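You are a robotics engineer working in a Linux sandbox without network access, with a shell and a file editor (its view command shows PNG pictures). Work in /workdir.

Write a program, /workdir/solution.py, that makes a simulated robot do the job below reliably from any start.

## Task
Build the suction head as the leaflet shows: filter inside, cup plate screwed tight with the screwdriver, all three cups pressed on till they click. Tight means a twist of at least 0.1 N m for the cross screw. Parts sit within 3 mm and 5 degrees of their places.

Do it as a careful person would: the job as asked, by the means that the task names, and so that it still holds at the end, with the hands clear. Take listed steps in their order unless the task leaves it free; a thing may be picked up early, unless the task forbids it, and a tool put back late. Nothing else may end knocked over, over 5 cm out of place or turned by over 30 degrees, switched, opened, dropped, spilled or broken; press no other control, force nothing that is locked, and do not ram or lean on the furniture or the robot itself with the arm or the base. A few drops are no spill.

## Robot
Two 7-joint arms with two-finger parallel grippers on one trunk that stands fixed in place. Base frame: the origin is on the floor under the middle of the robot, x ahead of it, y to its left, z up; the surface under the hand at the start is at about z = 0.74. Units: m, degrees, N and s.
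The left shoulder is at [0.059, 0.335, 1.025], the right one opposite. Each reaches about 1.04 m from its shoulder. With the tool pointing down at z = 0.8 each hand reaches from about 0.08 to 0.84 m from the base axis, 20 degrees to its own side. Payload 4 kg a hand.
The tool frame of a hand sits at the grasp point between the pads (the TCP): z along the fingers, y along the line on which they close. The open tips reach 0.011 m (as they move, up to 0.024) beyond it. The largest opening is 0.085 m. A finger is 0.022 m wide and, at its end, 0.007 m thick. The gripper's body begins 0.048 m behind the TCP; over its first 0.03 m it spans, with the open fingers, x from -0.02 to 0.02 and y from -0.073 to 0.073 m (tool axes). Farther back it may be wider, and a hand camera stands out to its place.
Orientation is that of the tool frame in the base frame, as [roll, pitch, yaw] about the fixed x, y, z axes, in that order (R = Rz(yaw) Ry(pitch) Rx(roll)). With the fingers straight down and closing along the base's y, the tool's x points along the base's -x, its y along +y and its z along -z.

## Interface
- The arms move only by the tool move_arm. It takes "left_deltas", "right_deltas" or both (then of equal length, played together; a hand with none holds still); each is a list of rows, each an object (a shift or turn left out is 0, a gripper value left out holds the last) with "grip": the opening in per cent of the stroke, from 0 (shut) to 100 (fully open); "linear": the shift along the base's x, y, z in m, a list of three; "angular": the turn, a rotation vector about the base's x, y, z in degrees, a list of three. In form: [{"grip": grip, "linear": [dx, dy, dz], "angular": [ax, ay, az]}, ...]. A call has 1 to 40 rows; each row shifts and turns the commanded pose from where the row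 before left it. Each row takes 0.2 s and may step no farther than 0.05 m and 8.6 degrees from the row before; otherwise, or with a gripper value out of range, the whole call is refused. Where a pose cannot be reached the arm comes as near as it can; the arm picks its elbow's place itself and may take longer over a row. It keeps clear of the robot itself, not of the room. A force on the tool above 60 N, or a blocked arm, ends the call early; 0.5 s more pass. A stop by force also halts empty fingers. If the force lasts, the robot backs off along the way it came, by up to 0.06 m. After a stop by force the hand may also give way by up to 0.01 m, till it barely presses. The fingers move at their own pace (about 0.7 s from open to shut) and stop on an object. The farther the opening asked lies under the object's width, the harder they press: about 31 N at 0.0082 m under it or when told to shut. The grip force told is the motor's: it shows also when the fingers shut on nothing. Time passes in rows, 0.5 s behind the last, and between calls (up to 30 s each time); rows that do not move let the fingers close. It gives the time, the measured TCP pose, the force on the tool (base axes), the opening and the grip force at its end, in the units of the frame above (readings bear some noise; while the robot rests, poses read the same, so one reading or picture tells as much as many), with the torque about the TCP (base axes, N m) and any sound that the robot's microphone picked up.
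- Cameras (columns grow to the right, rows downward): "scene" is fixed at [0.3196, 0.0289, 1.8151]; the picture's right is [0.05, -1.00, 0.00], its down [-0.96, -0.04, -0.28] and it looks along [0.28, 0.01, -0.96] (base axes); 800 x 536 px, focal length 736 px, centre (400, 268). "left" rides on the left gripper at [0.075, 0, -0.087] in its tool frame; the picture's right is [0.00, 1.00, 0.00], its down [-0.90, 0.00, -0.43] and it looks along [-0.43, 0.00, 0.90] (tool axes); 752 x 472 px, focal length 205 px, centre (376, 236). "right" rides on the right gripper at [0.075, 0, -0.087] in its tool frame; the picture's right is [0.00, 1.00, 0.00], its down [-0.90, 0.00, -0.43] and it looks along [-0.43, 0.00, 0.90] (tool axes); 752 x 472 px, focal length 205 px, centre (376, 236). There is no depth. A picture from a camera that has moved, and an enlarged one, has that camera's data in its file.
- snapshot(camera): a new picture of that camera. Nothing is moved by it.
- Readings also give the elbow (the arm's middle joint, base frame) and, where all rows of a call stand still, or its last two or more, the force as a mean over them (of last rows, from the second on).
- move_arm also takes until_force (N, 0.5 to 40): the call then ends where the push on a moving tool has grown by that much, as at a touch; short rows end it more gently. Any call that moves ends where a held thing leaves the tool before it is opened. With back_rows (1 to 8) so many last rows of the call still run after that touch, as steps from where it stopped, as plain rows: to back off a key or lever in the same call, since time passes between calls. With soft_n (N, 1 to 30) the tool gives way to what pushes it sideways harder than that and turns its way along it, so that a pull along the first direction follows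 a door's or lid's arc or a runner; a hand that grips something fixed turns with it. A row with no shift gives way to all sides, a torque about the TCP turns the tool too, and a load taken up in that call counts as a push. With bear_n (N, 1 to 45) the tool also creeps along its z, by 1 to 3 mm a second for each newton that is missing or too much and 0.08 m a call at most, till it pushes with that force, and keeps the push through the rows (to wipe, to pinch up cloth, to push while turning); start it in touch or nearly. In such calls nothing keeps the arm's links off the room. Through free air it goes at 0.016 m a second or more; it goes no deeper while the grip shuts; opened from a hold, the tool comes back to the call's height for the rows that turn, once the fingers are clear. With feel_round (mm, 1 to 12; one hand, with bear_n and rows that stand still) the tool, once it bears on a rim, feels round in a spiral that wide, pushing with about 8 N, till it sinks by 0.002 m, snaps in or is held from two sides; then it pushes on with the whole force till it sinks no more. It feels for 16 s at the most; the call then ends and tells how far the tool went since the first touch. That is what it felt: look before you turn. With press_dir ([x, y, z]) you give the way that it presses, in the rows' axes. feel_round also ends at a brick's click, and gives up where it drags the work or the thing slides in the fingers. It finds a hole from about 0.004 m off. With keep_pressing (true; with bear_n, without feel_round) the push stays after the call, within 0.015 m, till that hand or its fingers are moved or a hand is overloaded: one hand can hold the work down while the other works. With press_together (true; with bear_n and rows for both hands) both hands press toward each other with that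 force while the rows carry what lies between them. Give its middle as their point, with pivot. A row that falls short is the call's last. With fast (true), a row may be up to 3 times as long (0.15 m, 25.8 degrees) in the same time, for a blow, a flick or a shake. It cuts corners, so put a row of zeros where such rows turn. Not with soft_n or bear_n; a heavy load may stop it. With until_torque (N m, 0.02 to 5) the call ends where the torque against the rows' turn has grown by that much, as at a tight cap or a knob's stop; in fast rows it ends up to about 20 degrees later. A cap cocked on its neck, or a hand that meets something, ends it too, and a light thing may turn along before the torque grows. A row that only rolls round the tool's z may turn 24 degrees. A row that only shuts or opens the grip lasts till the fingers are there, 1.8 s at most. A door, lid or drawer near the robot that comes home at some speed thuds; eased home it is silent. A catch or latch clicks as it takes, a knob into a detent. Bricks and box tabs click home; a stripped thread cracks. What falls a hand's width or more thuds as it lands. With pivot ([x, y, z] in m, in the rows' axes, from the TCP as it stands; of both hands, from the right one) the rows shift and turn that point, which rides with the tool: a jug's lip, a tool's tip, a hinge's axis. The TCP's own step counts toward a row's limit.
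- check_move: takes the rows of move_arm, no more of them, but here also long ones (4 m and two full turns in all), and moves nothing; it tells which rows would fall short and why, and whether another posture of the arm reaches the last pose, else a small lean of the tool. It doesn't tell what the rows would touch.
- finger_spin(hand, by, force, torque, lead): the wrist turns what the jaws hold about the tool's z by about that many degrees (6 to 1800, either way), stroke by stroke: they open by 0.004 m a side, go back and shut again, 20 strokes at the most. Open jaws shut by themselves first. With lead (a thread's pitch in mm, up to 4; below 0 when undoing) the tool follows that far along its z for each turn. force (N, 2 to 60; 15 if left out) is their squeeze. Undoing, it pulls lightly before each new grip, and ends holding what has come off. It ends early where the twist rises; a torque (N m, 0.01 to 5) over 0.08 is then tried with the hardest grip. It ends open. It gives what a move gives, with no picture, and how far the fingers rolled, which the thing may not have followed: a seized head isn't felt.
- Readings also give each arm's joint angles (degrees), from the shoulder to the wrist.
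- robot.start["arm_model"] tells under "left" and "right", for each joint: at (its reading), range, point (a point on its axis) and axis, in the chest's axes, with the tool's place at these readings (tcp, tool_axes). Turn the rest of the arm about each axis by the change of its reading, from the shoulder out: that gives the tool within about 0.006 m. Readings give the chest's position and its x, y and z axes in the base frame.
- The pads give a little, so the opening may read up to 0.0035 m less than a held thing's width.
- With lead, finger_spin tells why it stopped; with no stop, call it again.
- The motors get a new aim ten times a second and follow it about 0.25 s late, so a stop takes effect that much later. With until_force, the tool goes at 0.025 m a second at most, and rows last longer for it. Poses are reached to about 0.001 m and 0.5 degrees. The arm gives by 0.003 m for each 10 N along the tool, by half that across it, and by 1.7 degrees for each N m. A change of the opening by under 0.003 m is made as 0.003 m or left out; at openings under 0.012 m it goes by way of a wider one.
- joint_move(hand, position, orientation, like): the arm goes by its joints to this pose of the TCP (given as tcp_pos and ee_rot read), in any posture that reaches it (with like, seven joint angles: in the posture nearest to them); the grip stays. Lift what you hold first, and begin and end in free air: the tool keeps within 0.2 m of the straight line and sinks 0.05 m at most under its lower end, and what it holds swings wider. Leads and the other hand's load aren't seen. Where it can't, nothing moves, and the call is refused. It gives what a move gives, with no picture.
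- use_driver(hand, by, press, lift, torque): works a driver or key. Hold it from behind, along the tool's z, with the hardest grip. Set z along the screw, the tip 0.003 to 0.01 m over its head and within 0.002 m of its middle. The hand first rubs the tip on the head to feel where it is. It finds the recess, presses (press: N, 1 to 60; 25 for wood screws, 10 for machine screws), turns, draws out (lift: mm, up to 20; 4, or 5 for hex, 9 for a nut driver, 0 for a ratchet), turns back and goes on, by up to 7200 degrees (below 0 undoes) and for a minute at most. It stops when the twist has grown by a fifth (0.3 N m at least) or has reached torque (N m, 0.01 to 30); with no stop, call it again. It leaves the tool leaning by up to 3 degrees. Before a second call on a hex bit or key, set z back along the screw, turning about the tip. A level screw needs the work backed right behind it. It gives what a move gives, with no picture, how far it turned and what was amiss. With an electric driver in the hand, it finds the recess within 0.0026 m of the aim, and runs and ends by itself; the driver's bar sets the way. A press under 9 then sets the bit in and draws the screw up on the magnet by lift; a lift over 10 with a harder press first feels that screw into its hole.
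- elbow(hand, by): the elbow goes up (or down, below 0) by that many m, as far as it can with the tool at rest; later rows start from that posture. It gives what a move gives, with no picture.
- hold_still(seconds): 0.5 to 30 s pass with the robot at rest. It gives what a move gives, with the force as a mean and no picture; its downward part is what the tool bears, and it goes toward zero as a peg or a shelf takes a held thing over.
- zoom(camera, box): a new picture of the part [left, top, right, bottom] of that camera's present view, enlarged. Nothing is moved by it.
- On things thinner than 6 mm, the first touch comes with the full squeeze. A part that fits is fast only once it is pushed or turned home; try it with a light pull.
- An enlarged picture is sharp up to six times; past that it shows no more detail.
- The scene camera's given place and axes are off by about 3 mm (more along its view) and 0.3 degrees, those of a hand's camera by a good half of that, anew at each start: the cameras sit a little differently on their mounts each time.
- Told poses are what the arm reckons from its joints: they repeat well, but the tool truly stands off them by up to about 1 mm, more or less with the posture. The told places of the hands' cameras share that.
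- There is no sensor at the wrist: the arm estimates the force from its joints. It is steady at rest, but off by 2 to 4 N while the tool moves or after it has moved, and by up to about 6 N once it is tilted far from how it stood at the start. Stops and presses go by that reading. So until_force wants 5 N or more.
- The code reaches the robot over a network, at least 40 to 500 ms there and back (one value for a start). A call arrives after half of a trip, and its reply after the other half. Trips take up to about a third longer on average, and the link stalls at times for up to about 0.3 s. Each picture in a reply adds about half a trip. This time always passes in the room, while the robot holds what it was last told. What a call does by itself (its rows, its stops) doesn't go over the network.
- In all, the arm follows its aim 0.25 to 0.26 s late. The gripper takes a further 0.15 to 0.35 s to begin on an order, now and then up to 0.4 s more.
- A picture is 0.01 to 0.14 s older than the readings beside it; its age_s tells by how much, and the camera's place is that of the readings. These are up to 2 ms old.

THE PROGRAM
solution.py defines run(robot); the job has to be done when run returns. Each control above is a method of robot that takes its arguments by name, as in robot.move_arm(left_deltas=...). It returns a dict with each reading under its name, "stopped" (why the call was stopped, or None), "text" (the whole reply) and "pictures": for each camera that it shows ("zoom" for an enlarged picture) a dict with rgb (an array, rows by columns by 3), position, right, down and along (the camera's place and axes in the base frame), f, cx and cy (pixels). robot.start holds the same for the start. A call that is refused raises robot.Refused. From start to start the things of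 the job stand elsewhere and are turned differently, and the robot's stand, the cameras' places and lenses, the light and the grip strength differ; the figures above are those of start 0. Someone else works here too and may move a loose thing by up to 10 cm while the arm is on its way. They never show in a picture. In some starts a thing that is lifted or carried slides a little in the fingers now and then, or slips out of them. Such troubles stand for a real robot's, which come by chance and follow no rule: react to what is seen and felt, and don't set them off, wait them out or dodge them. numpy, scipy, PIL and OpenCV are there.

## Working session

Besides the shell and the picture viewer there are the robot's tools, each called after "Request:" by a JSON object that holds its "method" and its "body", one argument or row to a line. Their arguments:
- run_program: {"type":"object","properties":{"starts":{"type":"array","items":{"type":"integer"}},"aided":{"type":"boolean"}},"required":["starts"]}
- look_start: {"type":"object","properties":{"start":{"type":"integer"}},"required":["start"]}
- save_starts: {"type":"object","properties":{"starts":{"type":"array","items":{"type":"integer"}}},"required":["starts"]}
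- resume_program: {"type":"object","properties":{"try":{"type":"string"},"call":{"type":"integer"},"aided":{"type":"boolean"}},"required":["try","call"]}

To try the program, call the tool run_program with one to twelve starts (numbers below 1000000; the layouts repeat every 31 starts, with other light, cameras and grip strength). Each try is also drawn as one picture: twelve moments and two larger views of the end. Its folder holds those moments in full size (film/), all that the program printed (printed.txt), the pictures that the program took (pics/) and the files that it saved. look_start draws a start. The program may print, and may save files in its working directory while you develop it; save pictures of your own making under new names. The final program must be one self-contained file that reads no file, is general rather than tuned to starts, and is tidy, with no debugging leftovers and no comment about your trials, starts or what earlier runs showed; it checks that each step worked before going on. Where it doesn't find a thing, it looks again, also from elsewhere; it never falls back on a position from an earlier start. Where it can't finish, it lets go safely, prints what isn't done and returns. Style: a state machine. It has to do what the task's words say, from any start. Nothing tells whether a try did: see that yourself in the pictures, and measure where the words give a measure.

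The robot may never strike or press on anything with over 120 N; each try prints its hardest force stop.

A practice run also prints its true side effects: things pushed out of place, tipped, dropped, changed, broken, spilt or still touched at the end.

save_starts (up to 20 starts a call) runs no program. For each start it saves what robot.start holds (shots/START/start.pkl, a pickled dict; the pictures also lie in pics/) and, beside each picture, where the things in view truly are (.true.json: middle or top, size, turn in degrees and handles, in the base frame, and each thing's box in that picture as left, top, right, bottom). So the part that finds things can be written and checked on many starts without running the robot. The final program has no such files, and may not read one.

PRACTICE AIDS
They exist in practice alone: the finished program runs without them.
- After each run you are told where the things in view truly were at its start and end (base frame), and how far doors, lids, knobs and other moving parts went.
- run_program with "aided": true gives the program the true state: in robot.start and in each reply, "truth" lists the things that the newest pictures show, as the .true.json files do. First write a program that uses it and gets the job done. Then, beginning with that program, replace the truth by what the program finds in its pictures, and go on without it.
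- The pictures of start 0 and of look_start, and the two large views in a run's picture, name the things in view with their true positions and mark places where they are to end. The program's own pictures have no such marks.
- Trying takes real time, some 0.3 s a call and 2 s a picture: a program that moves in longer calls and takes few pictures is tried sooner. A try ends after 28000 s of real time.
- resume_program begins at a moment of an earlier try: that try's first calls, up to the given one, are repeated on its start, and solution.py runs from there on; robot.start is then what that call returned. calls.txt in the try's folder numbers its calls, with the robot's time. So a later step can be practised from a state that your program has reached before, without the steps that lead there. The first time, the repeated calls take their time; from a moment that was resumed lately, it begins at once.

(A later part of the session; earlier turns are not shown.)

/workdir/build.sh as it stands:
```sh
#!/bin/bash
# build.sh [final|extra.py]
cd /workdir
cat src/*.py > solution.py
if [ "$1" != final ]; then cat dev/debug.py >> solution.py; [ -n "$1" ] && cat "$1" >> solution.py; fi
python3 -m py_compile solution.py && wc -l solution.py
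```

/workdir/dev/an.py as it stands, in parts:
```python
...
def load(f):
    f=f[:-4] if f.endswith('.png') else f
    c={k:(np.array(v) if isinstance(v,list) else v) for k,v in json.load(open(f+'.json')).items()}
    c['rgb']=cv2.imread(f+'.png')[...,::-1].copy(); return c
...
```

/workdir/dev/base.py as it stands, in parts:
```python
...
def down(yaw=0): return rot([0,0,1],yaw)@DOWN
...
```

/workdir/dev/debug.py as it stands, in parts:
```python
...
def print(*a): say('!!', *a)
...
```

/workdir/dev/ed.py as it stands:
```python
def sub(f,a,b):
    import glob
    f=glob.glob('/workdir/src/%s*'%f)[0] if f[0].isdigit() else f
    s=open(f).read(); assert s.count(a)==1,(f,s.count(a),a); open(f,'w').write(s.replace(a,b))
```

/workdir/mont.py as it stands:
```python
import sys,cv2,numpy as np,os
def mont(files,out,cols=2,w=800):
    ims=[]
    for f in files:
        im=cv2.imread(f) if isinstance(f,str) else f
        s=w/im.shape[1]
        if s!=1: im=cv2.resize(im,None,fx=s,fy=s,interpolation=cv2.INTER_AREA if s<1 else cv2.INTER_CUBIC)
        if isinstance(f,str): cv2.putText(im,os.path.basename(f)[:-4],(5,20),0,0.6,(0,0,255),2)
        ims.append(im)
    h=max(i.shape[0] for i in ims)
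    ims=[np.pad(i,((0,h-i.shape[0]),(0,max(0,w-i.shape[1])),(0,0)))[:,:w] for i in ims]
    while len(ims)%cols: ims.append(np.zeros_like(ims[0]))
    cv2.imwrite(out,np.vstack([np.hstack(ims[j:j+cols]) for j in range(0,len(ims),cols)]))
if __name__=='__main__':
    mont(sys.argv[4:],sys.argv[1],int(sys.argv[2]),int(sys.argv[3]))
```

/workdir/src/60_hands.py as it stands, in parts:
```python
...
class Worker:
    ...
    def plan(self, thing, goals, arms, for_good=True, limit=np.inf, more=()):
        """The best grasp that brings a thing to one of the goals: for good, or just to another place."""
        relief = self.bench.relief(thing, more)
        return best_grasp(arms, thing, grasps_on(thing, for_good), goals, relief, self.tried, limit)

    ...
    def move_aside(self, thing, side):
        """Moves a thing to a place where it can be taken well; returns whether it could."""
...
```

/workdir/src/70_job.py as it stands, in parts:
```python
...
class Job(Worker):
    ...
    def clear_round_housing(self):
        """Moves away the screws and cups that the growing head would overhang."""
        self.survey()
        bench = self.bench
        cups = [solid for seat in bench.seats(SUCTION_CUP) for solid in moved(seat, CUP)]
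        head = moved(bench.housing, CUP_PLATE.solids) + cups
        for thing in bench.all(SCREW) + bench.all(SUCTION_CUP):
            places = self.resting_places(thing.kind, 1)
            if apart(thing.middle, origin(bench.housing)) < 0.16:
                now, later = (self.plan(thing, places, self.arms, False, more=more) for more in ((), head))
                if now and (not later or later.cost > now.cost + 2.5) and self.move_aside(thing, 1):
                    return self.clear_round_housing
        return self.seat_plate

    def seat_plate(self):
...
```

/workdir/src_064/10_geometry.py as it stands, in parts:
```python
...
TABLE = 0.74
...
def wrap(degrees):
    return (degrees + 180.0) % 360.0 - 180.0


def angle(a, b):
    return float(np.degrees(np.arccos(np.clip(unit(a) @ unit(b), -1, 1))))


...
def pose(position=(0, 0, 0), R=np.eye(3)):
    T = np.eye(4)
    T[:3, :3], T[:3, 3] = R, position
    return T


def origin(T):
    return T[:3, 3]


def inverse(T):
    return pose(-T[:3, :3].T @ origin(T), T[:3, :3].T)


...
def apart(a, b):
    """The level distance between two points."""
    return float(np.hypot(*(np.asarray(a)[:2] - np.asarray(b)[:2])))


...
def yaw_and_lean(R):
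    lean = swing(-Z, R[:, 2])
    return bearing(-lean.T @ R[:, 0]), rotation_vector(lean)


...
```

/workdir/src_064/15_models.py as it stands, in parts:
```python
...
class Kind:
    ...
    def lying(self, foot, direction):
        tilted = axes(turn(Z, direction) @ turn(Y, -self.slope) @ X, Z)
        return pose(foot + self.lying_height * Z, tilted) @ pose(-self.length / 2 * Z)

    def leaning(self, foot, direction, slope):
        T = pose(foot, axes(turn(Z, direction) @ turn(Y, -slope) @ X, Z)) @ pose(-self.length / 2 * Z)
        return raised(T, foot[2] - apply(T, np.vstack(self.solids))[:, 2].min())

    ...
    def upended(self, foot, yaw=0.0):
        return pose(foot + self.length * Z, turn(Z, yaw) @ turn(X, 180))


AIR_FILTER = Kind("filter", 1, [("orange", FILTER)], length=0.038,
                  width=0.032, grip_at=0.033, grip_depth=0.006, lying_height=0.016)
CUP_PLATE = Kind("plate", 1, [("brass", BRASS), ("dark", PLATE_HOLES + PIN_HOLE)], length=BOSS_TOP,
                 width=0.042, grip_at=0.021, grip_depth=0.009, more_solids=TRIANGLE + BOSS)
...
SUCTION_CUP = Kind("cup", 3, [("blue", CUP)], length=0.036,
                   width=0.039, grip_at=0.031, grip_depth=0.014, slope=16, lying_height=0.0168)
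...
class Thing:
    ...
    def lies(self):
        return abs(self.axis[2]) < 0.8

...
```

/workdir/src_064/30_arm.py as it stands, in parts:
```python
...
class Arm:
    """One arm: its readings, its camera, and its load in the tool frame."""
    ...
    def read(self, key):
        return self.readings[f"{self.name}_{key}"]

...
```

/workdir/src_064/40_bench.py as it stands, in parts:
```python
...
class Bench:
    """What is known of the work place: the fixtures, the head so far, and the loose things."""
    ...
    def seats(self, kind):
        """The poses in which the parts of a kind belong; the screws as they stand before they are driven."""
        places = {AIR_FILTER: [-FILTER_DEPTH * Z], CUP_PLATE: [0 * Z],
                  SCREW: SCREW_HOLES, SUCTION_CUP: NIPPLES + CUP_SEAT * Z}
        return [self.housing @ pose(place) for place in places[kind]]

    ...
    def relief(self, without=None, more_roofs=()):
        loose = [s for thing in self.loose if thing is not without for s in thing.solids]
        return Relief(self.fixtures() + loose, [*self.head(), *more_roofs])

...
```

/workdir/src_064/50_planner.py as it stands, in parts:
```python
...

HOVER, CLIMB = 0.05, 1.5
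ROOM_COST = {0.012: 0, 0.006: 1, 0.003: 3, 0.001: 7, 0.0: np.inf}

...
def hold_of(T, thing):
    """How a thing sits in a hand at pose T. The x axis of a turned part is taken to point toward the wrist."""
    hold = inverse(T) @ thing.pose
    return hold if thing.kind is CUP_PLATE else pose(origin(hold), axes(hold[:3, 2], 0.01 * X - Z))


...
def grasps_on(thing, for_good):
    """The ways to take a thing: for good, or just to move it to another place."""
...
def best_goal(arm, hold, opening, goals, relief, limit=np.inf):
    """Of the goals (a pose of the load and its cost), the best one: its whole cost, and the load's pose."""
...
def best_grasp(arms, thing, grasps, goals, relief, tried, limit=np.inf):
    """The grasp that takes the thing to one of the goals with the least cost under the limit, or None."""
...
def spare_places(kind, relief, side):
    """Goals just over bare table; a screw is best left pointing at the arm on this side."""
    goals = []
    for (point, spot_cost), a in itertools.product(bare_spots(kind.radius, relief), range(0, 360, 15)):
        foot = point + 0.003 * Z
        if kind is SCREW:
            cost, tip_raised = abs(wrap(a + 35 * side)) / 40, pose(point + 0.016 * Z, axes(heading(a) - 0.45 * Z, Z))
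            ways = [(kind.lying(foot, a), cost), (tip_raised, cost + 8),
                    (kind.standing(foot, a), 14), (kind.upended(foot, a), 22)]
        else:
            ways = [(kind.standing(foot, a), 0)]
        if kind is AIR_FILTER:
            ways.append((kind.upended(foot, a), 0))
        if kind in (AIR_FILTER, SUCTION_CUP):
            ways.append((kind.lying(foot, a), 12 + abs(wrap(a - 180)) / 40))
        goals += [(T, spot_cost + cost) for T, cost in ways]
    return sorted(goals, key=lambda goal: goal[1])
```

```bash
cd /workdir; python3 - <<'E'
import json,glob
for s in (21,22,23,24,27,28,29,30):
    L=json.load(open(f'shots/{s}/pics/000_scene.true.json'))['things']
    print(s,[(u['name'].split()[-1][:6],u['centre'],u['tilt']) for u in L if u['name'] in('suction cup','air filter') or u['tilt'] not in (0,78)])
E
cat > dev/cups.py <<'E'
exec(open('/workdir/dev/lib.py').read())
def fake(name,side):
    a=Arm.__new__(Arm); a.name,a.side,a.shoulder,a.load=name,side,np.array([0.059,0.335*side,1.025]),None
    a.readings={name+'_tcp_pos':[0.28,0.55*side,0.95],name+'_ee_rot':[180,0,180+90*side],name+'_opening':0.085}
    return a
arms=[fake('left',1),fake('right',-1)]
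def bench(hx,hy,stage):
    b=Bench(pose([hx,hy,0.815]),pose([hx+0.28,hy,TABLE]))
    if stage>=1: b.mounted+= [Thing(AIR_FILTER,b.seats(AIR_FILTER)[0]),Thing(CUP_PLATE,b.housing)]
    if stage>=2: b.mounted+=[Thing(SUCTION_CUP,s) for s in b.seats(SUCTION_CUP)[:2]]
    return b
def show(g,b,s,goals):
    if not g: return None
    hold=hold_of(g.pose,s); c,goal=best_goal(g.arm,hold,g.opening,goals,b.relief(s))
    yaw,lean=yaw_and_lean(g.pose[:3,:3]); y2,l2=yaw_and_lean((goal@inverse(hold))[:3,:3])
    return '%s cost %.1f span %.3f yaw %.0f lean %.0f -> tilt %.0f lean %.0f'%(g.arm.name,g.cost,g.span,yaw,np.linalg.norm(lean),angle(goal[:3,2],Z),np.linalg.norm(l2))
def test(b,s):
    b.loose=[s]; goals=spare_places(s.kind,b.relief(),1)
    return show(best_grasp(arms,s,grasps_on(s,False),goals,b.relief(s),[]),b,s,goals)
E
cat > /tmp/t1.py <<'E'
exec(open('/workdir/dev/cups.py').read())
K=SUCTION_CUP
for hx,hy,x,y in ((0.6,0.19,0.687,0.139),(0.6,0.14,0.686,0.082),(0.6,0.14,0.44,0.06),(0.6,0.14,0.46,0.3),(0.6,0.14,0.75,-0.25)):
  for st in (0,2):
    t=time.time(); print(hx,hy,x,y,st,test(bench(hx,hy,st),Thing(K,K.upended(np.array([x,y,TABLE])))),round(time.time()-t,1))
E
export OMP_NUM_THREADS=1 OPENBLAS_NUM_THREADS=1; python3 /tmp/t1.py
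```

```text
21 [('filter', [0.686, 0.218, 0.759], 0), ('cup', [0.801, 0.058, 0.758], 0), ('cup', [0.668, 0.014, 0.758], 0), ('cup', [0.756, -0.155, 0.758], 0)]
22 [('filter', [0.352, 0.1, 0.759], 0), ('cup', [0.597, 0.112, 0.758], 0), ('cup', [0.516, 0.024, 0.758], 0), ('cup', [0.703, -0.062, 0.758], 0)]
23 [('filter', [0.713, 0.194, 0.759], 0), ('screw', [0.662, 0.229, 0.75], 90), ('cup', [0.709, 0.043, 0.758], 0), ('cup', [0.57, 0.083, 0.758], 0), ('cup', [0.739, -0.146, 0.758], 0)]
24 [('filter', [0.436, 0.047, 0.759], 0), ('cup', [0.628, 0.197, 0.758], 0), ('cup', [0.657, -0.046, 0.758], 0), ('cup', [0.734, -0.042, 0.758], 0)]
27 [('filter', [0.596, 0.058, 0.759], 0), ('cup', [0.683, -0.086, 0.77], 0), ('cup', [0.597, -0.119, 0.758], 0), ('cup', [0.719, -0.165, 0.758], 0)]
28 [('filter', [0.467, 0.109, 0.759], 0), ('cup', [0.576, 0.181, 0.758], 0), ('cup', [0.709, -0.235, 0.758], 0), ('cup', [0.605, -0.237, 0.758], 0)]
29 [('filter', [0.743, 0.259, 0.759], 0), ('cup', [0.618, 0.102, 0.758], 180), ('cup', [0.811, 0.104, 0.758], 0), ('cup', [0.718, -0.158, 0.758], 0)]
30 [('filter', [0.605, -0.12, 0.759], 0), ('cup', [0.685, 0.057, 0.758], 0), ('cup', [0.754, -0.068, 0.758], 0), ('cup', [0.714, -0.155, 0.758], 0)]
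0.6 0.19 0.687 0.139 0 None 1.0
0.6 0.19 0.687 0.139 2 None 0.5
0.6 0.14 0.686 0.082 0 None 1.2
0.6 0.14 0.686 0.082 2 None 0.4
0.6 0.14 0.44 0.06 0 None 3.2
0.6 0.14 0.44 0.06 2 None 3.2
0.6 0.14 0.46 0.3 0 right cost 17.0 span 0.039 yaw 0 lean 40 -> tilt 74 lean 66 3.0
0.6 0.14 0.46 0.3 2 right cost 17.0 span 0.039 yaw 0 lean 40 -> tilt 74 lean 66 2.9
0.6 0.14 0.75 -0.25 0 right cost 17.2 span 0.039 yaw -75 lean 40 -> tilt 74 lean 66 3.0
0.6 0.14 0.75 -0.25 2 right cost 17.2 span 0.039 yaw -75 lean 40 -> tilt 74 lean 66 3.0
```

```bash
cd /workdir; python3 - <<'E'
exec(open('/workdir/dev/ed.py').read())
sub('50','''            ways.append((kind.lying(foot, a), 12 + abs(wrap(a - 180)) / 40))
''','''            ways.append((kind.lying(foot, a), 12 + abs(wrap(a - 180)) / 40))
        if kind is SUCTION_CUP:
            ways += [(kind.leaning(foot, a, TOPPLING), 16 + abs(wrap(a - 180)) / 40), (kind.upended(foot, a), 34)]
''')
sub('50','''    """Goals just over bare table; a screw is best left pointing at the arm on this side."""''',
'''    """Goals just over bare table; a screw is best left pointing at the arm on this side.

    An upended cup is turned over in stages: moved into the open, left to topple, and then taken as it lies.
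    """''')
sub('50','''HOVER, CLIMB = 0.05, 1.5
''','''HOVER, CLIMB, TOPPLING = 0.05, 1.5, -12
''')
E
export OMP_NUM_THREADS=1 OPENBLAS_NUM_THREADS=1; python3 /tmp/t1.py
cat > /tmp/t2.py <<'E'
exec(open('/workdir/dev/cups.py').read())
K=SUCTION_CUP; st=int(sys.argv[1])
for hx,hy in ((0.6,0.19),(0.65,0.19),(0.56,0.1)):
  for x,y in [(0.087,v) for v in (-0.08,-0.05,-0.025,0,0.025,0.05,0.08)]+[(-0.087,v) for v in (-0.05,0,0.05)]+[(u,s*0.087) for u in (-0.05,0,0.03,0.06) for s in (1,-1)]+[(0.16,0),(0.16,-0.1),(0.12,-0.13),(0.115,-0.227),(0.16,0.1)]:
    print(hx,hy,x,y,st,test(bench(hx,hy,st),Thing(K,K.upended(np.array([hx+x,hy+y,TABLE])))),flush=True)
E
(python3 /tmp/t2.py 0 > /tmp/o0 & python3 /tmp/t2.py 2 > /tmp/o2; wait); paste /tmp/o0 /tmp/o2 | cut -c1-200
```

```text
0.6 0.19 0.687 0.139 0 left cost 23.6 span 0.039 yaw 150 lean 10 -> tilt 102 lean 68 1.2
0.6 0.19 0.687 0.139 2 left cost 26.7 span 0.039 yaw 180 lean 10 -> tilt 102 lean 68 0.7
0.6 0.14 0.686 0.082 0 right cost 24.6 span 0.039 yaw -15 lean 10 -> tilt 102 lean 68 1.6
0.6 0.14 0.686 0.082 2 None 0.4
0.6 0.14 0.44 0.06 0 left cost 18.3 span 0.039 yaw 90 lean 20 -> tilt 102 lean 58 3.3
0.6 0.14 0.44 0.06 2 right cost 18.4 span 0.039 yaw -90 lean 10 -> tilt 102 lean 68 3.3
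0.6 0.14 0.46 0.3 0 right cost 17.0 span 0.039 yaw 0 lean 40 -> tilt 74 lean 66 2.8
0.6 0.14 0.46 0.3 2 right cost 17.0 span 0.039 yaw 0 lean 40 -> tilt 74 lean 66 2.9
0.6 0.14 0.75 -0.25 0 right cost 17.2 span 0.039 yaw -75 lean 40 -> tilt 74 lean 66 2.7
0.6 0.14 0.75 -0.25 2 right cost 17.2 span 0.039 yaw -75 lean 40 -> tilt 74 lean 66 2.7
0.6 0.19 0.087 -0.08 0 right cost 18.8 span 0.039 yaw -90 lean 40 -> tilt 102 lean 38	0.6 0.19 0.087 -0.08 2 right cost 21.3 span 0.039 yaw -90 lean 50 -> tilt 102 lean 28
0.6 0.19 0.087 -0.05 0 left cost 25.6 span 0.039 yaw 150 lean 10 -> tilt 102 lean 68	0.6 0.19 0.087 -0.05 2 left cost 26.7 span 0.039 yaw 180 lean 10 -> tilt 102 lean 68
0.6 0.19 0.087 -0.025 0 left cost 25.2 span 0.039 yaw 180 lean 10 -> tilt 102 lean 68	0.6 0.19 0.087 -0.025 2 left cost 26.2 span 0.039 yaw 180 lean 10 -> tilt 102 lean 68
0.6 0.19 0.087 0 0 left cost 22.9 span 0.039 yaw 180 lean 10 -> tilt 102 lean 68	0.6 0.19 0.087 0 2 left cost 23.9 span 0.039 yaw 180 lean 10 -> tilt 102 lean 68
0.6 0.19 0.087 0.025 0 left cost 24.3 span 0.039 yaw -165 lean 10 -> tilt 102 lean 68	0.6 0.19 0.087 0.025 2 left cost 25.6 span 0.039 yaw 180 lean 10 -> tilt 102 lean 68
0.6 0.19 0.087 0.05 0 left cost 24.3 span 0.039 yaw -165 lean 10 -> tilt 102 lean 68	0.6 0.19 0.087 0.05 2 left cost 25.3 span 0.039 yaw -165 lean 10 -> tilt 102 lean 68
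0.6 0.19 0.087 0.08 0 left cost 18.1 span 0.039 yaw 75 lean 40 -> tilt 102 lean 38	0.6 0.19 0.087 0.08 2 left cost 19.1 span 0.039 yaw 75 lean 40 -> tilt 102 lean 38
0.6 0.19 -0.087 -0.05 0 right cost 17.1 span 0.039 yaw 0 lean 40 -> tilt 74 lean 66	0.6 0.19 -0.087 -0.05 2 right cost 19.3 span 0.039 yaw 15 lean 40 -> tilt 74 lean 66
0.6 0.19 -0.087 0 0 right cost 17.3 span 0.039 yaw 0 lean 40 -> tilt 74 lean 66	0.6 0.19 -0.087 0 2 right cost 18.3 span 0.039 yaw 0 lean 40 -> tilt 74 lean 66
0.6 0.19 -0.087 0.05 0 right cost 16.9 span 0.039 yaw -15 lean 40 -> tilt 74 lean 66	0.6 0.19 -0.087 0.05 2 right cost 17.9 span 0.039 yaw -15 lean 40 -> tilt 74 lean 66
0.6 0.19 -0.05 0.087 0 left cost 18.5 span 0.039 yaw 90 lean 40 -> tilt 102 lean 38	0.6 0.19 -0.05 0.087 2 left cost 18.5 span 0.039 yaw 90 lean 40 -> tilt 102 lean 38
0.6 0.19 -0.05 -0.087 0 right cost 18.0 span 0.039 yaw 90 lean 40 -> tilt 74 lean 66	0.6 0.19 -0.05 -0.087 2 right cost 18.0 span 0.039 yaw 90 lean 40 -> tilt 74 lean 66
0.6 0.19 0 0.087 0 left cost 18.0 span 0.039 yaw 90 lean 40 -> tilt 102 lean 38	0.6 0.19 0 0.087 2 left cost 19.1 span 0.039 yaw 105 lean 40 -> tilt 102 lean 38
0.6 0.19 0 -0.087 0 right cost 17.6 span 0.039 yaw 90 lean 40 -> tilt 74 lean 66	0.6 0.19 0 -0.087 2 right cost 19.9 span 0.039 yaw 75 lean 40 -> tilt 74 lean 66
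0.6 0.19 0.03 0.087 0 left cost 17.8 span 0.039 yaw 90 lean 40 -> tilt 102 lean 38	0.6 0.19 0.03 0.087 2 left cost 17.8 span 0.039 yaw 90 lean 40 -> tilt 102 lean 38
0.6 0.19 0.03 -0.087 0 right cost 17.8 span 0.039 yaw -90 lean 40 -> tilt 102 lean 38	0.6 0.19 0.03 -0.087 2 right cost 17.8 span 0.039 yaw -90 lean 40 -> tilt 102 lean 38
0.6 0.19 0.06 0.087 0 left cost 17.8 span 0.039 yaw 90 lean 40 -> tilt 102 lean 38	0.6 0.19 0.06 0.087 2 left cost 18.8 span 0.039 yaw 75 lean 40 -> tilt 102 lean 38
0.6 0.19 0.06 -0.087 0 right cost 17.8 span 0.039 yaw -90 lean 40 -> tilt 102 lean 38	0.6 0.19 0.06 -0.087 2 right cost 18.8 span 0.039 yaw 105 lean 40 -> tilt 74 lean 66
0.6 0.19 0.16 0 0 left cost 24.5 span 0.039 yaw 0 lean 10 -> tilt 102 lean 68	0.6 0.19 0.16 0 2 left cost 46.6 span 0.039 yaw 0 lean 0 -> tilt 180 lean 0
0.6 0.19 0.16 -0.1 0 right cost 19.5 span 0.039 yaw 180 lean 30 -> tilt 102 lean 48	0.6 0.19 0.16 -0.1 2 left cost 25.1 span 0.039 yaw 0 lean 10 -> tilt 102 lean 68
0.6 0.19 0.12 -0.13 0 left cost 18.3 span 0.039 yaw 30 lean 40 -> tilt 74 lean 66	0.6 0.19 0.12 -0.13 2 right cost 18.8 span 0.039 yaw 0 lean 20 -> tilt 102 lean 58
0.6 0.19 0.115 -0.227 0 left cost 20.0 span 0.039 yaw 180 lean 40 -> tilt 102 lean 38	0.6 0.19 0.115 -0.227 2 left cost 20.0 span 0.039 yaw 180 lean 40 -> tilt 102 lean 38
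0.6 0.19 0.16 0.1 0 None	0.6 0.19 0.16 0.1 2 None
0.65 0.19 0.087 -0.08 0 right cost 20.6 span 0.039 yaw -90 lean 50 -> tilt 102 lean 28	0.65 0.19 0.087 -0.08 2 right cost 21.2 span 0.039 yaw 90 lean 40 -> tilt 74 lean 66
0.65 0.19 0.087 -0.05 0 left cost 37.4 span 0.039 yaw 165 lean 0 -> tilt 180 lean 0	0.65 0.19 0.087 -0.05 2 None
0.65 0.19 0.087 -0.025 0 left cost 39.0 span 0.039 yaw 165 lean 0 -> tilt 180 lean 0	0.65 0.19 0.087 -0.025 2 None
0.65 0.19 0.087 0 0 None	0.65 0.19 0.087 0 2 None
0.65 0.19 0.087 0.025 0 left cost 38.5 span 0.039 yaw -165 lean 0 -> tilt 180 lean 0	0.65 0.19 0.087 0.025 2 None
0.65 0.19 0.087 0.05 0 left cost 24.4 span 0.039 yaw 15 lean 10 -> tilt 102 lean 68	0.65 0.19 0.087 0.05 2 None
0.65 0.19 0.087 0.08 0 left cost 18.5 span 0.039 yaw 90 lean 30 -> tilt 102 lean 48	0.65 0.19 0.087 0.08 2 left cost 21.0 span 0.039 yaw 90 lean 40 -> tilt 102 lean 38
0.65 0.19 -0.087 -0.05 0 right cost 16.7 span 0.039 yaw 0 lean 40 -> tilt 74 lean 66	0.65 0.19 -0.087 -0.05 2 right cost 19.0 span 0.039 yaw 15 lean 40 -> tilt 74 lean 66
0.65 0.19 -0.087 0 0 right cost 16.2 span 0.039 yaw 0 lean 40 -> tilt 74 lean 66	0.65 0.19 -0.087 0 2 right cost 17.2 span 0.039 yaw 0 lean 40 -> tilt 74 lean 66
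0.65 0.19 -0.087 0.05 0 right cost 15.8 span 0.039 yaw 0 lean 40 -> tilt 74 lean 66	0.65 0.19 -0.087 0.05 2 right cost 17.3 span 0.039 yaw -15 lean 40 -> tilt 74 lean 66
0.65 0.19 -0.05 0.087 0 left cost 17.5 span 0.039 yaw 90 lean 30 -> tilt 102 lean 48	0.65 0.19 -0.05 0.087 2 left cost 17.9 span 0.039 yaw -75 lean 40 -> tilt 74 lean 66
0.65 0.19 -0.05 -0.087 0 right cost 16.4 span 0.039 yaw 90 lean 40 -> tilt 74 lean 66	0.65 0.19 -0.05 -0.087 2 right cost 16.4 span 0.039 yaw 90 lean 40 -> tilt 74 lean 66
0.65 0.19 0 0.087 0 left cost 17.5 span 0.039 yaw 90 lean 30 -> tilt 102 lean 48	0.65 0.19 0 0.087 2 left cost 18.8 span 0.039 yaw 105 lean 40 -> tilt 102 lean 38
0.65 0.19 0 -0.087 0 right cost 16.2 span 0.039 yaw 90 lean 40 -> tilt 74 lean 66	0.65 0.19 0 -0.087 2 left cost 18.2 span 0.039 yaw 75 lean 40 -> tilt 74 lean 66
0.65 0.19 0.03 0.087 0 left cost 17.5 span 0.039 yaw 90 lean 30 -> tilt 102 lean 48	0.65 0.19 0.03 0.087 2 left cost 17.8 span 0.039 yaw 90 lean 40 -> tilt 102 lean 38
0.65 0.19 0.03 -0.087 0 right cost 17.2 span 0.039 yaw 90 lean 40 -> tilt 74 lean 66	0.65 0.19 0.03 -0.087 2 right cost 17.2 span 0.039 yaw 90 lean 40 -> tilt 74 lean 66
0.65 0.19 0.06 0.087 0 left cost 17.5 span 0.039 yaw 90 lean 30 -> tilt 102 lean 48	0.65 0.19 0.06 0.087 2 left cost 20.7 span 0.039 yaw 75 lean 40 -> tilt 102 lean 38
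0.65 0.19 0.06 -0.087 0 right cost 17.6 span 0.039 yaw 75 lean 40 -> tilt 74 lean 66	0.65 0.19 0.06 -0.087 2 right cost 22.7 span 0.039 yaw 75 lean 40 -> tilt 74 lean 66
0.65 0.19 0.16 0 0 left cost 21.1 span 0.039 yaw 180 lean 30 -> tilt 102 lean 48	0.65 0.19 0.16 0 2 None
0.65 0.19 0.16 -0.1 0 left cost 20.3 span 0.039 yaw 180 lean 30 -> tilt 102 lean 48	0.65 0.19 0.16 -0.1 2 right cost 25.3 span 0.039 yaw 15 lean 40 -> tilt 74 lean 66
0.65 0.19 0.12 -0.13 0 right cost 17.2 span 0.039 yaw 0 lean 40 -> tilt 74 lean 66	0.65 0.19 0.12 -0.13 2 left cost 17.3 span 0.039 yaw 30 lean 40 -> tilt 74 lean 66
0.65 0.19 0.115 -0.227 0 left cost 19.1 span 0.039 yaw 0 lean 40 -> tilt 74 lean 66	0.65 0.19 0.115 -0.227 2 left cost 19.2 span 0.039 yaw 0 lean 40 -> tilt 74 lean 66
0.65 0.19 0.16 0.1 0 left cost 30.9 span 0.039 yaw 15 lean 20 -> tilt 102 lean 58	0.65 0.19 0.16 0.1 2 None
0.56 0.1 0.087 -0.08 0 right cost 17.0 span 0.039 yaw 105 lean 40 -> tilt 74 lean 66	0.56 0.1 0.087 -0.08 2 right cost 18.0 span 0.039 yaw 105 lean 40 -> tilt 74 lean 66
0.56 0.1 0.087 -0.05 0 right cost 22.3 span 0.039 yaw -15 lean 10 -> tilt 102 lean 68	0.56 0.1 0.087 -0.05 2 left cost 24.8 span 0.039 yaw 180 lean 10 -> tilt 102 lean 68
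0.56 0.1 0.087 -0.025 0 left cost 24.2 span 0.039 yaw 180 lean 10 -> tilt 102 lean 68	0.56 0.1 0.087 -0.025 2 left cost 24.2 span 0.039 yaw 180 lean 10 -> tilt 102 lean 68
0.56 0.1 0.087 0 0 left cost 21.8 span 0.039 yaw 180 lean 10 -> tilt 102 lean 68	0.56 0.1 0.087 0 2 left cost 21.8 span 0.039 yaw 180 lean 10 -> tilt 102 lean 68
0.56 0.1 0.087 0.025 0 left cost 23.8 span 0.039 yaw 180 lean 10 -> tilt 102 lean 68	0.56 0.1 0.087 0.025 2 left cost 23.8 span 0.039 yaw 180 lean 10 -> tilt 102 lean 68
0.56 0.1 0.087 0.05 0 left cost 23.7 span 0.039 yaw 30 lean 10 -> tilt 102 lean 68	0.56 0.1 0.087 0.05 2 left cost 23.8 span 0.039 yaw 180 lean 10 -> tilt 102 lean 68
0.56 0.1 0.087 0.08 0 left cost 17.8 span 0.039 yaw 75 lean 40 -> tilt 102 lean 38	0.56 0.1 0.087 0.08 2 left cost 18.6 span 0.039 yaw 60 lean 30 -> tilt 102 lean 48
0.56 0.1 -0.087 -0.05 0 right cost 17.9 span 0.039 yaw 0 lean 40 -> tilt 74 lean 66	0.56 0.1 -0.087 -0.05 2 left cost 18.2 span 0.039 yaw 30 lean 40 -> tilt 74 lean 66
0.56 0.1 -0.087 0 0 right cost 17.0 span 0.039 yaw 0 lean 40 -> tilt 74 lean 66	0.56 0.1 -0.087 0 2 right cost 18.0 span 0.039 yaw 0 lean 40 -> tilt 74 lean 66
0.56 0.1 -0.087 0.05 0 right cost 16.5 span 0.039 yaw -15 lean 40 -> tilt 74 lean 66	0.56 0.1 -0.087 0.05 2 right cost 17.4 span 0.039 yaw -30 lean 40 -> tilt 74 lean 66
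0.56 0.1 -0.05 0.087 0 left cost 18.5 span 0.039 yaw -90 lean 40 -> tilt 74 lean 66	0.56 0.1 -0.05 0.087 2 left cost 18.5 span 0.039 yaw -90 lean 40 -> tilt 74 lean 66
0.56 0.1 -0.05 -0.087 0 right cost 17.1 span 0.039 yaw 90 lean 40 -> tilt 74 lean 66	0.56 0.1 -0.05 -0.087 2 right cost 17.1 span 0.039 yaw 90 lean 40 -> tilt 74 lean 66
0.56 0.1 0 0.087 0 left cost 18.3 span 0.039 yaw 90 lean 40 -> tilt 102 lean 38	0.56 0.1 0 0.087 2 left cost 19.7 span 0.039 yaw -75 lean 40 -> tilt 74 lean 66
0.56 0.1 0 -0.087 0 right cost 17.3 span 0.039 yaw 90 lean 40 -> tilt 74 lean 66	0.56 0.1 0 -0.087 2 left cost 18.7 span 0.039 yaw 75 lean 40 -> tilt 74 lean 66
0.56 0.1 0.03 0.087 0 left cost 18.0 span 0.039 yaw 90 lean 40 -> tilt 102 lean 38	0.56 0.1 0.03 0.087 2 left cost 18.4 span 0.039 yaw 90 lean 40 -> tilt 102 lean 38
0.56 0.1 0.03 -0.087 0 right cost 17.8 span 0.039 yaw -90 lean 40 -> tilt 102 lean 38	0.56 0.1 0.03 -0.087 2 right cost 18.0 span 0.039 yaw 90 lean 40 -> tilt 74 lean 66
0.56 0.1 0.06 0.087 0 left cost 17.8 span 0.039 yaw 90 lean 40 -> tilt 102 lean 38	0.56 0.1 0.06 0.087 2 left cost 18.3 span 0.039 yaw -120 lean 40 -> tilt 74 lean 66
0.56 0.1 0.06 -0.087 0 right cost 16.9 span 0.039 yaw 120 lean 40 -> tilt 74 lean 66	0.56 0.1 0.06 -0.087 2 right cost 16.9 span 0.039 yaw 120 lean 40 -> tilt 74 lean 66
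0.56 0.1 0.16 0 0 right cost 19.4 span 0.039 yaw 180 lean 30 -> tilt 102 lean 48	0.56 0.1 0.16 0 2 left cost 45.1 span 0.039 yaw 0 lean 0 -> tilt 180 lean 0
0.56 0.1 0.16 -0.1 0 right cost 20.6 span 0.039 yaw 0 lean 20 -> tilt 102 lean 58	0.56 0.1 0.16 -0.1 2 right cost 21.7 span 0.039 yaw 0 lean 10 -> tilt 102 lean 68
0.56 0.1 0.12 -0.13 0 left cost 17.9 span 0.039 yaw 30 lean 40 -> tilt 74 lean 66	0.56 0.1 0.12 -0.13 2 left cost 17.9 span 0.039 yaw 30 lean 40 -> tilt 74 lean 66
0.56 0.1 0.115 -0.227 0 left cost 19.1 span 0.039 yaw 0 lean 40 -> tilt 74 lean 66	0.56 0.1 0.115 -0.227 2 left cost 19.1 span 0.039 yaw 0 lean 40 -> tilt 74 lean 66
0.56 0.1 0.16 0.1 0 right cost 22.1 span 0.039 yaw 180 lean 40 -> tilt 102 lean 38	0.56 0.1 0.16 0.1 2 left cost 24.1 span 0.039 yaw 0 lean 10 -> tilt 102 lean 68
```

```bash
cd /workdir; python3 - <<'E'
exec(open('/workdir/dev/ed.py').read())
sub('70','''        """Moves away the screws and cups that the growing head would overhang."""''','''        """Moves away the screws and cups that the growing head would overhang, and lays upended cups down."""''')
sub('70','''            if apart(thing.middle, origin(bench.housing)) < 0.16:
                now, later = (self.plan(thing, places, self.arms, False, more=more) for more in ((), head))
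                if now and (not later or later.cost > now.cost + 2.5) and self.move_aside(thing, 1):
                    return self.clear_round_housing
''','''            if apart(thing.middle, origin(bench.housing)) < 0.16:
                now, later = (self.plan(thing, places, self.arms, False, more=more) for more in ((), head))
                upended = thing.kind is SUCTION_CUP and not (thing.upright or thing.lies)
                if now and (upended or not later or later.cost > now.cost + 2.5) and self.move_aside(thing, 1):
                    return self.clear_round_housing
''')
E
./build.sh; tail -150 runs/064_start21/calls.txt | cut -c1-110 | awk 'NR%1==0' | grep -n -i -E "zoom|snap" ; ls runs/064_start21/pics | sort -n | tail -40 | tr '\n' ' '; ls runs/064_start29/pics | sort -n | tail -60 | tr '\n' ' '
```

```text
2309 solution.py
1:834 1795.3 s zoom
14:847 1815.6 s zoom
27:860 1835.6 s zoom
33:866 1846.8 s zoom
34:867 1847.3 s zoom
37:870 1852.2 s snapshot
42:875 1862.7 s zoom
62:895 1901.5 s zoom
81:914 1929.9 s zoom
94:927 1949.9 s zoom
107:940 1970.0 s zoom
120:953 1990.0 s zoom
133:966 2010.1 s zoom
146:979 2034.7 s zoom
147:980 2035.2 s zoom
148:981 2035.7 s zoom
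832_zoom.json 832_zoom.png 851_zoom.json 851_zoom.png 870_zoom.json 870_zoom.png 881_zoom.json 881_zoom.png 894_zoom.json 894_zoom.png 907_zoom.json 907_zoom.png 920_zoom.json 920_zoom.png 926_zoom.json 926_zoom.png 927_zoom.json 927_zoom.png 930_scene.json 930_scene.png 935_zoom.json 935_zoom.png 955_zoom.json 955_zoom.png 974_zoom.json 974_zoom.png 987_zoom.json 987_zoom.png 1001_zoom.json 1001_zoom.png 1014_zoom.json 1014_zoom.png 1027_zoom.json 1027_zoom.png 1040_zoom.json 1040_zoom.png 1041_zoom.json 1041_zoom.png 1042_zoom.json 1042_zoom.png 898_zoom.json 898_zoom.png 915_zoom.json 915_zoom.png 937_scene.json 937_scene.png 938_zoom.json 938_zoom.png 939_scene.json 939_scene.png 944_zoom.json 944_zoom.png 963_zoom.json 963_zoom.png 982_zoom.json 982_zoom.png 996_zoom.json 996_zoom.png 1002_zoom.json 1002_zoom.png 1005_scene.json 1005_scene.png 1009_zoom.json 1009_zoom.png 1029_zoom.json 1029_zoom.png 1048_zoom.json 1048_zoom.png 1052_zoom.json 1052_zoom.png 1053_zoom.json 1053_zoom.png 1056_scene.json 1056_scene.png 1061_zoom.json 1061_zoom.png 1082_scene.json 1082_scene.png 1083_zoom.json 1083_zoom.png 1088_zoom.json 1088_zoom.png 1107_zoom.json 1107_zoom.png 1126_zoom.json 1126_zoom.png 1139_zoom.json 1139_zoom.png 1153_zoom.json 1153_zoom.png 1166_zoom.json 1166_zoom.png 1179_zoom.json 1179_zoom.png 1194_zoom.json 1194_zoom.png 1195_zoom.json 1195_zoom.png 1196_zoom.json 1196_zoom.png 
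```

```bash
cd /workdir; cat src/20_vision.py; cat dev/sheet.py dev/rep.py dev/fin.py
```

```text
# ----------------------------------------------------------------------- vision

SHADES = {"grey": (1 / 3, 1 / 3, 1 / 3), "dark": (-1 / 3, -1 / 3, -1 / 3), "blue": (-1.5, 0, 1.5),
          "orange": (2, -1.5, -0.5), "red": (3, -3, 0), "green": (-2.5, 5, -2.5), "brass": (1, 1, -2)}


def smooth(image, sigma):
    return cv2.GaussianBlur(image.astype(np.float32), (0, 0), sigma)


def disc(radius):
    return cv2.getStructuringElement(cv2.MORPH_ELLIPSE, (2 * int(round(radius)) + 1,) * 2)


def grown(mask, pixels):
    return cv2.dilate(mask.astype(np.uint8), disc(pixels)) > 0


class View:
    """A picture with its camera. Its colours are scaled so that the table is near 1."""

    def __init__(self, picture, white, error=0.0, hidden=()):
        self.rgb = picture["rgb"].astype(np.float32) / np.float32(white)
        self.position = np.asarray(picture["position"], float) + error
        self.axes = np.array([picture[k] for k in ("right", "down", "along")], float)
        self.f, self.centre = picture["f"], np.array([picture["cx"], picture["cy"]]) - 0.5
        self.size = np.array(self.rgb.shape[1::-1])
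        self.hidden = [solid for solid in hidden if self.cover([solid]).any()]
        self.shades = {}

    def shade(self, name):
        """The picture with its colours mixed so that one kind of surface stands out."""
        if name not in self.shades:
            self.shades[name] = self.roughness() if name == "rough" else self.rgb @ np.float32(SHADES[name])
        return self.shades[name]

    def tint(self, name):
        """Like shade, but the same in light and shadow."""
        return smooth(self.shade(name), 0.8) / (smooth(self.rgb.max(axis=2), 0.8) + 0.06)

    def roughness(self):
        """Fine detail that runs both ways: a screw has it; bare surfaces, shadows and straight edges have not."""
        down, across = np.gradient(smooth(self.shade("grey"), 1.1) - smooth(self.shade("grey"), 2.7))
        a, b, c = (smooth(product, 2) for product in (across * across, across * down, down * down))
        mean, spread = (a + c) / 2, np.hypot((a - c) / 2, b)
        detail = np.sqrt(np.maximum(mean - spread, 0)) - 0.1 * np.sqrt(mean + spread)
        detail = np.maximum(detail - 1.3 * np.median(detail), 0)
        return detail / (detail + 0.0006) * ~self.cover(self.hidden)

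    def project(self, points):
        d = (np.asarray(points) - self.position) @ self.axes.T
        return self.centre + self.f * d[..., :2] / np.maximum(d[..., 2:], 0.005)

    def at_height(self, pixel, z):
        ray = np.append((np.asarray(pixel) - self.centre) / self.f, 1) @ self.axes
        return self.position + ray * (z - self.position[2]) / ray[2]

    def scale(self, point):
        """Pixels per metre at a point."""
        return self.f / max(0.005, (point - self.position) @ self.axes[2])

    @property
    def table_scale(self):
        return self.scale(self.at_height((self.size - 1) / 2, TABLE))

    def shows(self, points, margin=3):
        uv = self.project(points)
        return np.all((uv > margin) & (uv < self.size - 1 - margin), axis=-1)

    def share(self, points):
        """The share of these points that are in the picture and not behind the robot."""
        us, vs = np.clip(self.project(points), 0, self.size - 1).round().astype(int).T
        return float(np.mean(self.shows(points) & ~self.cover(self.hidden)[vs, us]))

    def cover(self, solids):
        """The pixels that these solids cover."""
        mask = np.zeros(self.size[::-1], np.uint8)
        for solid in solids:
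            corners = np.clip(self.project(solid), -2e4, 2e4).round().astype(np.int32)
            cv2.fillConvexPoly(mask, cv2.convexHull(corners), 1)
        return mask > 0

    def spots(self, mask, z, least, most):
        """The middles of the mask's blobs whose inner radius lies within bounds, at height z."""
        depth = cv2.distanceTransform(mask.astype(np.uint8), cv2.DIST_L2, 5)
        peaks = np.argwhere((depth > 0) & (depth == cv2.dilate(depth, np.ones((5, 5)))))
        found, taken = [], []
        for v, u in sorted(peaks, key=lambda p: -depth[p[0], p[1]])[:1500]:
            point = self.at_height((u, v), z)
            radius = depth[v, u] / self.scale(point)
            if radius >= least and all(apart(point, p) > 1.6 * r for p, r in taken):
                taken.append((point, radius))
                if radius <= most:
                    found.append(point)
        return found

    def hull(self, solid):
        """A convex solid's corners on its outline, their pixels, and its edges' outward normals."""
        uv = self.project(solid)
        order = cv2.convexHull(uv.astype(np.float32), returnPoints=False)[:, 0]
        edges = np.roll(uv[order], -1, axis=0) - uv[order]
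        keep = np.linalg.norm(edges, axis=1) > 1e-6
        return solid[order][keep], uv[order][keep], unit(edges[keep]) @ [[0, -1], [1, 0]]

    def outline(self, solids, hidden=(), count=160):
        """Points on the visible outline of a union of convex solids, and its normals in the picture."""
        hulls = [self.hull(s) for s in [*solids, *hidden, *self.hidden]]
        points, normals = [], []
        spans = [np.linalg.norm(np.roll(uv, -1, axis=0) - uv, axis=1) for _, uv, _ in hulls[:len(solids)]]
        spacing = sum(s.sum() for s in spans) / (3 * count)
        for i, span in enumerate(spans):
            corners, _, outward = hulls[i]
            ends = np.cumsum(span)
            way = np.arange(spacing / 2, ends[-1], spacing)
            k = np.searchsorted(ends, way)
            back = ((ends[k] - way) / span[k])[:, None]
            p = back * corners[k] + (1 - back) * np.roll(corners, -1, axis=0)[k]
            uv, free = self.project(p) + 0.1 * outward[k], self.shows(p)
            for j, (_, pixels, sides) in enumerate(hulls):
                if j != i and len(pixels) > 2:
                    free &= (uv @ sides.T - np.sum(pixels * sides, axis=1)).max(axis=1) > 0
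            points.append(p[free])
            normals.append(outward[k][free])
        points, normals = np.vstack(points), np.vstack(normals)
        every = max(1, len(points) // count)
        return points[::every], normals[::every]


class Camera:
    """One of the robot's cameras. Its place and error are told in the frame of what carries it."""

    def __init__(self, robot, name, carrier=np.eye(4)):
        self.robot, self.name = robot, name
        picture = robot.snapshot(camera=name)["pictures"][name]
        directions = np.transpose([picture[k] for k in ("right", "down", "along")])
        self.place = inverse(carrier) @ pose(picture["position"], directions)
        self.f, self.centre = picture["f"], np.array([picture["cx"], picture["cy"]])
        self.size = np.array(picture["rgb"].shape[1::-1])
        self.white, self.error = np.ones(3), np.zeros(3)

    def look(self, point=None, radius=None, carrier=np.eye(4), hidden=()):
        """A new picture: the whole view, or enlarged so that it shows this radius round the point."""
        error = carrier[:3, :3] @ self.error
        if point is None:
            picture = self.robot.snapshot(camera=self.name)["pictures"][self.name]
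        else:
            seen = apply(inverse(carrier @ self.place), point - error)
            scale = self.f / max(seen[2], 0.02)
            half = self.size * np.clip(radius * scale / self.size[1], 1 / 12, 1 / 2.02)
            middle = np.clip(self.centre + scale * seen[:2], half, self.size - half)
            corners = np.r_[middle - half, middle + half].tolist()
            picture = self.robot.zoom(camera=self.name, box=corners)["pictures"]["zoom"]
        return View(picture, self.white, error, hidden)

    def balance(self, view):
        """Takes the commonest colour of a picture, the table's, as white."""
        self.white = self.white * np.median(view.rgb.reshape(-1, 3), axis=0)


class Edges:
    """Tells how well an outline, moved in many ways, lies on the edges of one picture."""

    def __init__(self, view, name, points, normals, doubt):
        self.view, self.points, self.normals, self.signed = view, points, normals, name != "grey"
        scale = view.scale(points.mean(axis=0))
        blur = max(1.1, 0.4 * doubt * scale, 0.0007 * scale if name == "rough" else 0)
        uv = view.project(points)
        border = 3 * (doubt * scale + blur) + 4
        self.corner = np.maximum(uv.min(axis=0) - border, 0).astype(int)
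        right, bottom = (uv.max(axis=0) + border).astype(int)
        part = smooth(view.shade(name)[self.corner[1]:bottom, self.corner[0]:right], blur)
        self.slopes = np.dstack(np.gradient(part)[::-1]).astype(np.float32) * np.float32(2.5 * np.hypot(blur, 1.3))

    def strength(self, points):
        uv = (self.view.project(points) - self.corner).astype(np.float32)
        slope = cv2.remap(self.slopes, uv[..., 0], uv[..., 1], cv2.INTER_CUBIC)
        across = -np.sum(slope * self.normals, axis=-1)
        along = slope[..., 0] * self.normals[:, 1] - slope[..., 1] * self.normals[:, 0]
        edge = np.maximum((across if self.signed else np.abs(across)) - 0.7 * np.abs(along), 0)
        return edge / (edge + 0.25)


def fit(views, looks, T, shift, twist=(0, 0, 0), frame=np.eye(3), hidden=(), rounds=4, tries=160):
    """Moves a model from pose T till its outlines lie on the edges of the pictures.

    looks is a list of (shade name, solids). shift and twist tell how far the pose may be off
    along and about the axes of frame. Returns the pose and its quality, from 0 to 1.
    """
    random = np.random.default_rng(0)
    leeway = np.r_[shift, np.radians(twist)]
    size = max(np.linalg.norm(s, axis=1).max() for _, solids in looks for s in solids)
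    mean, spread, quality = np.zeros(6), np.diag((leeway > 0) * 1.0), 0.0

    def placed(x):
        change = np.atleast_2d(x) * leeway
        turned = Rotation.from_rotvec(change[:, 3:] @ frame.T).as_matrix()
        return turned @ T[:3, :3], origin(T) + change[:, :3] @ frame.T

    doubt = max(max(shift), 0.5 * size * leeway[3:].max())
    for _ in range(rounds):
        now = pose(*[a[0] for a in placed(mean)][::-1])
        edges = []
        for view, (name, solids) in itertools.product(views, looks):
            points, normals = view.outline(moved(now, solids), hidden)
            if len(points) >= 12:
                edges.append((Edges(view, name, points, normals, doubt), apply(inverse(now), points)))
        if not edges:
            return T, 0.0
        for _ in range(4):
            x = np.clip(mean + random.standard_normal((tries, 6)) @ spread, -3, 3)
            x[0] = mean
            R, p = placed(x)
            marks = np.mean([edge.strength(local @ R.transpose(0, 2, 1) + p[:, None]).mean(axis=1)
                             for edge, local in edges], axis=0)
            best = x[np.argsort(-marks * (1 - 0.006 * np.sum(x ** 2, axis=1)))[:tries // 8]]
            values, vectors = np.linalg.eigh(np.cov(best.T) + np.outer(best.mean(0) - mean, best.mean(0) - mean) / 2)
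            mean, spread, quality = best.mean(axis=0), (vectors * np.sqrt(np.maximum(values, 0))).T, marks.max()
        doubt /= 3
        spread = 1.3 * spread + np.diag(leeway > 0) * 0.3 * doubt / max(max(shift), 1e-4)
    return pose(*[a[0] for a in placed(mean)][::-1]), float(quality)


def best_fit(starts, fit_from, enough):
    """The best result of fitting from one pose after the other, till a result is good enough."""
    best = starts[0], 0.0
    for T in starts:
        best = max(best, fit_from(T), key=lambda result: result[1])
        if best[1] > enough:
            break
    return best
import sys,glob,cv2
sys.path.insert(0,'/workdir')
from mont import mont
# sheet.py cols width glob...
files=[f for g in sys.argv[3:] for f in sorted(glob.glob('/workdir/runs/'+g))]
ims=[]
for f in files:
    im=cv2.imread(f); cv2.putText(im,f.split('/')[3],(5,im.shape[0]-10),0,0.7,(0,255,0),2); ims.append(im)
mont(ims,'/workdir/v/a.png',int(sys.argv[1]),int(sys.argv[2])); print(len(ims))
import sys,glob,re
W=int(sys.argv[2]) if len(sys.argv)>2 else 150
for d in sorted(glob.glob('/workdir/runs/'+sys.argv[1]),key=lambda d:(d.split('_start')[0],int(d.split('start')[1]))):
    print('==',d.split('/')[-1]); out=[]
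    for l in open(d+'/log.txt'):
        if '!!' in l:
            k=l.split('!!')[1].strip()
            m=re.match(r'lean (\w+) q([\d.]+) at \[(.*?)\] tilt (\d+)(.*?)( \| off \[(.*?)\] tilt (\d+) yaw (\S+))? cpu (\d+)',k)
            key=k
            if m:
                off=[round(float(x)) for x in m[7].split()] if m[7] else None
                k='lean %s q%s tilt %s/%s off %s'%(m[1],m[2],m[4],m[8],off); key=(m[1],tuple(round(float(x)*50) for x in m[3].split()))
            hit=[o for o in out[-4:] if o[2]==key]
            if hit and 'slipped' not in k: hit[0][1]+=1
            elif 'slipped' in k and out and 'INJECT' in out[-1][0]: pass
            else: out.append([re.match(r'\[\d+',l)[0][1:]+' '+k,1,key])
    for l,n,_ in out: print('  ',l[:W],'x%d'%n if n>1 else '')
import sys,glob,pickle,os,re
for run in sorted(glob.glob('/workdir/runs/'+sys.argv[1])):
    fs=sorted(glob.glob(run+'/dbg/*confirm.pkl'),key=lambda f:int(os.path.basename(f).split('_')[0]))
    seen={}
    for f in fs[-3:]:
        for u in pickle.load(open(f,'rb'))['truth']:
            seen[u['name'],round(u['centre'][0],2),round(u['centre'][1],2)]=u
    print(os.path.basename(run),[(u['name'].split()[-1][:5],round(u['centre'][2],3),u['tilt']) for k,u in sorted(seen.items()) if u['centre'][2]>0.79 and 'leaf' not in u['name']])
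    log=open(run+'/log.txt').read()
    print('    straighten', [tuple(map(float,m)) for m in re.findall(r'fit in straighten q\S+ moved \[.*?\] \[\s*(\S+)\s+(\S+)',log)])
    print('    tight', re.findall(r'twist 24 2.0 (\w+)',log))
```

```bash
cd /workdir; python3 dev/sheet.py 5 380 064_start21/pics/{974,987,1001,1014,1027}_zoom.png 064_start21/pics/{870,881,894,907,920}_zoom.png 064_start29/pics/{1126,1139,1153,1166,1179}_zoom.png 064_start21/pics/{1040,1041,1042}_zoom.png 064_start29/pics/{1194,1196}_zoom.png
```

```text
20
```

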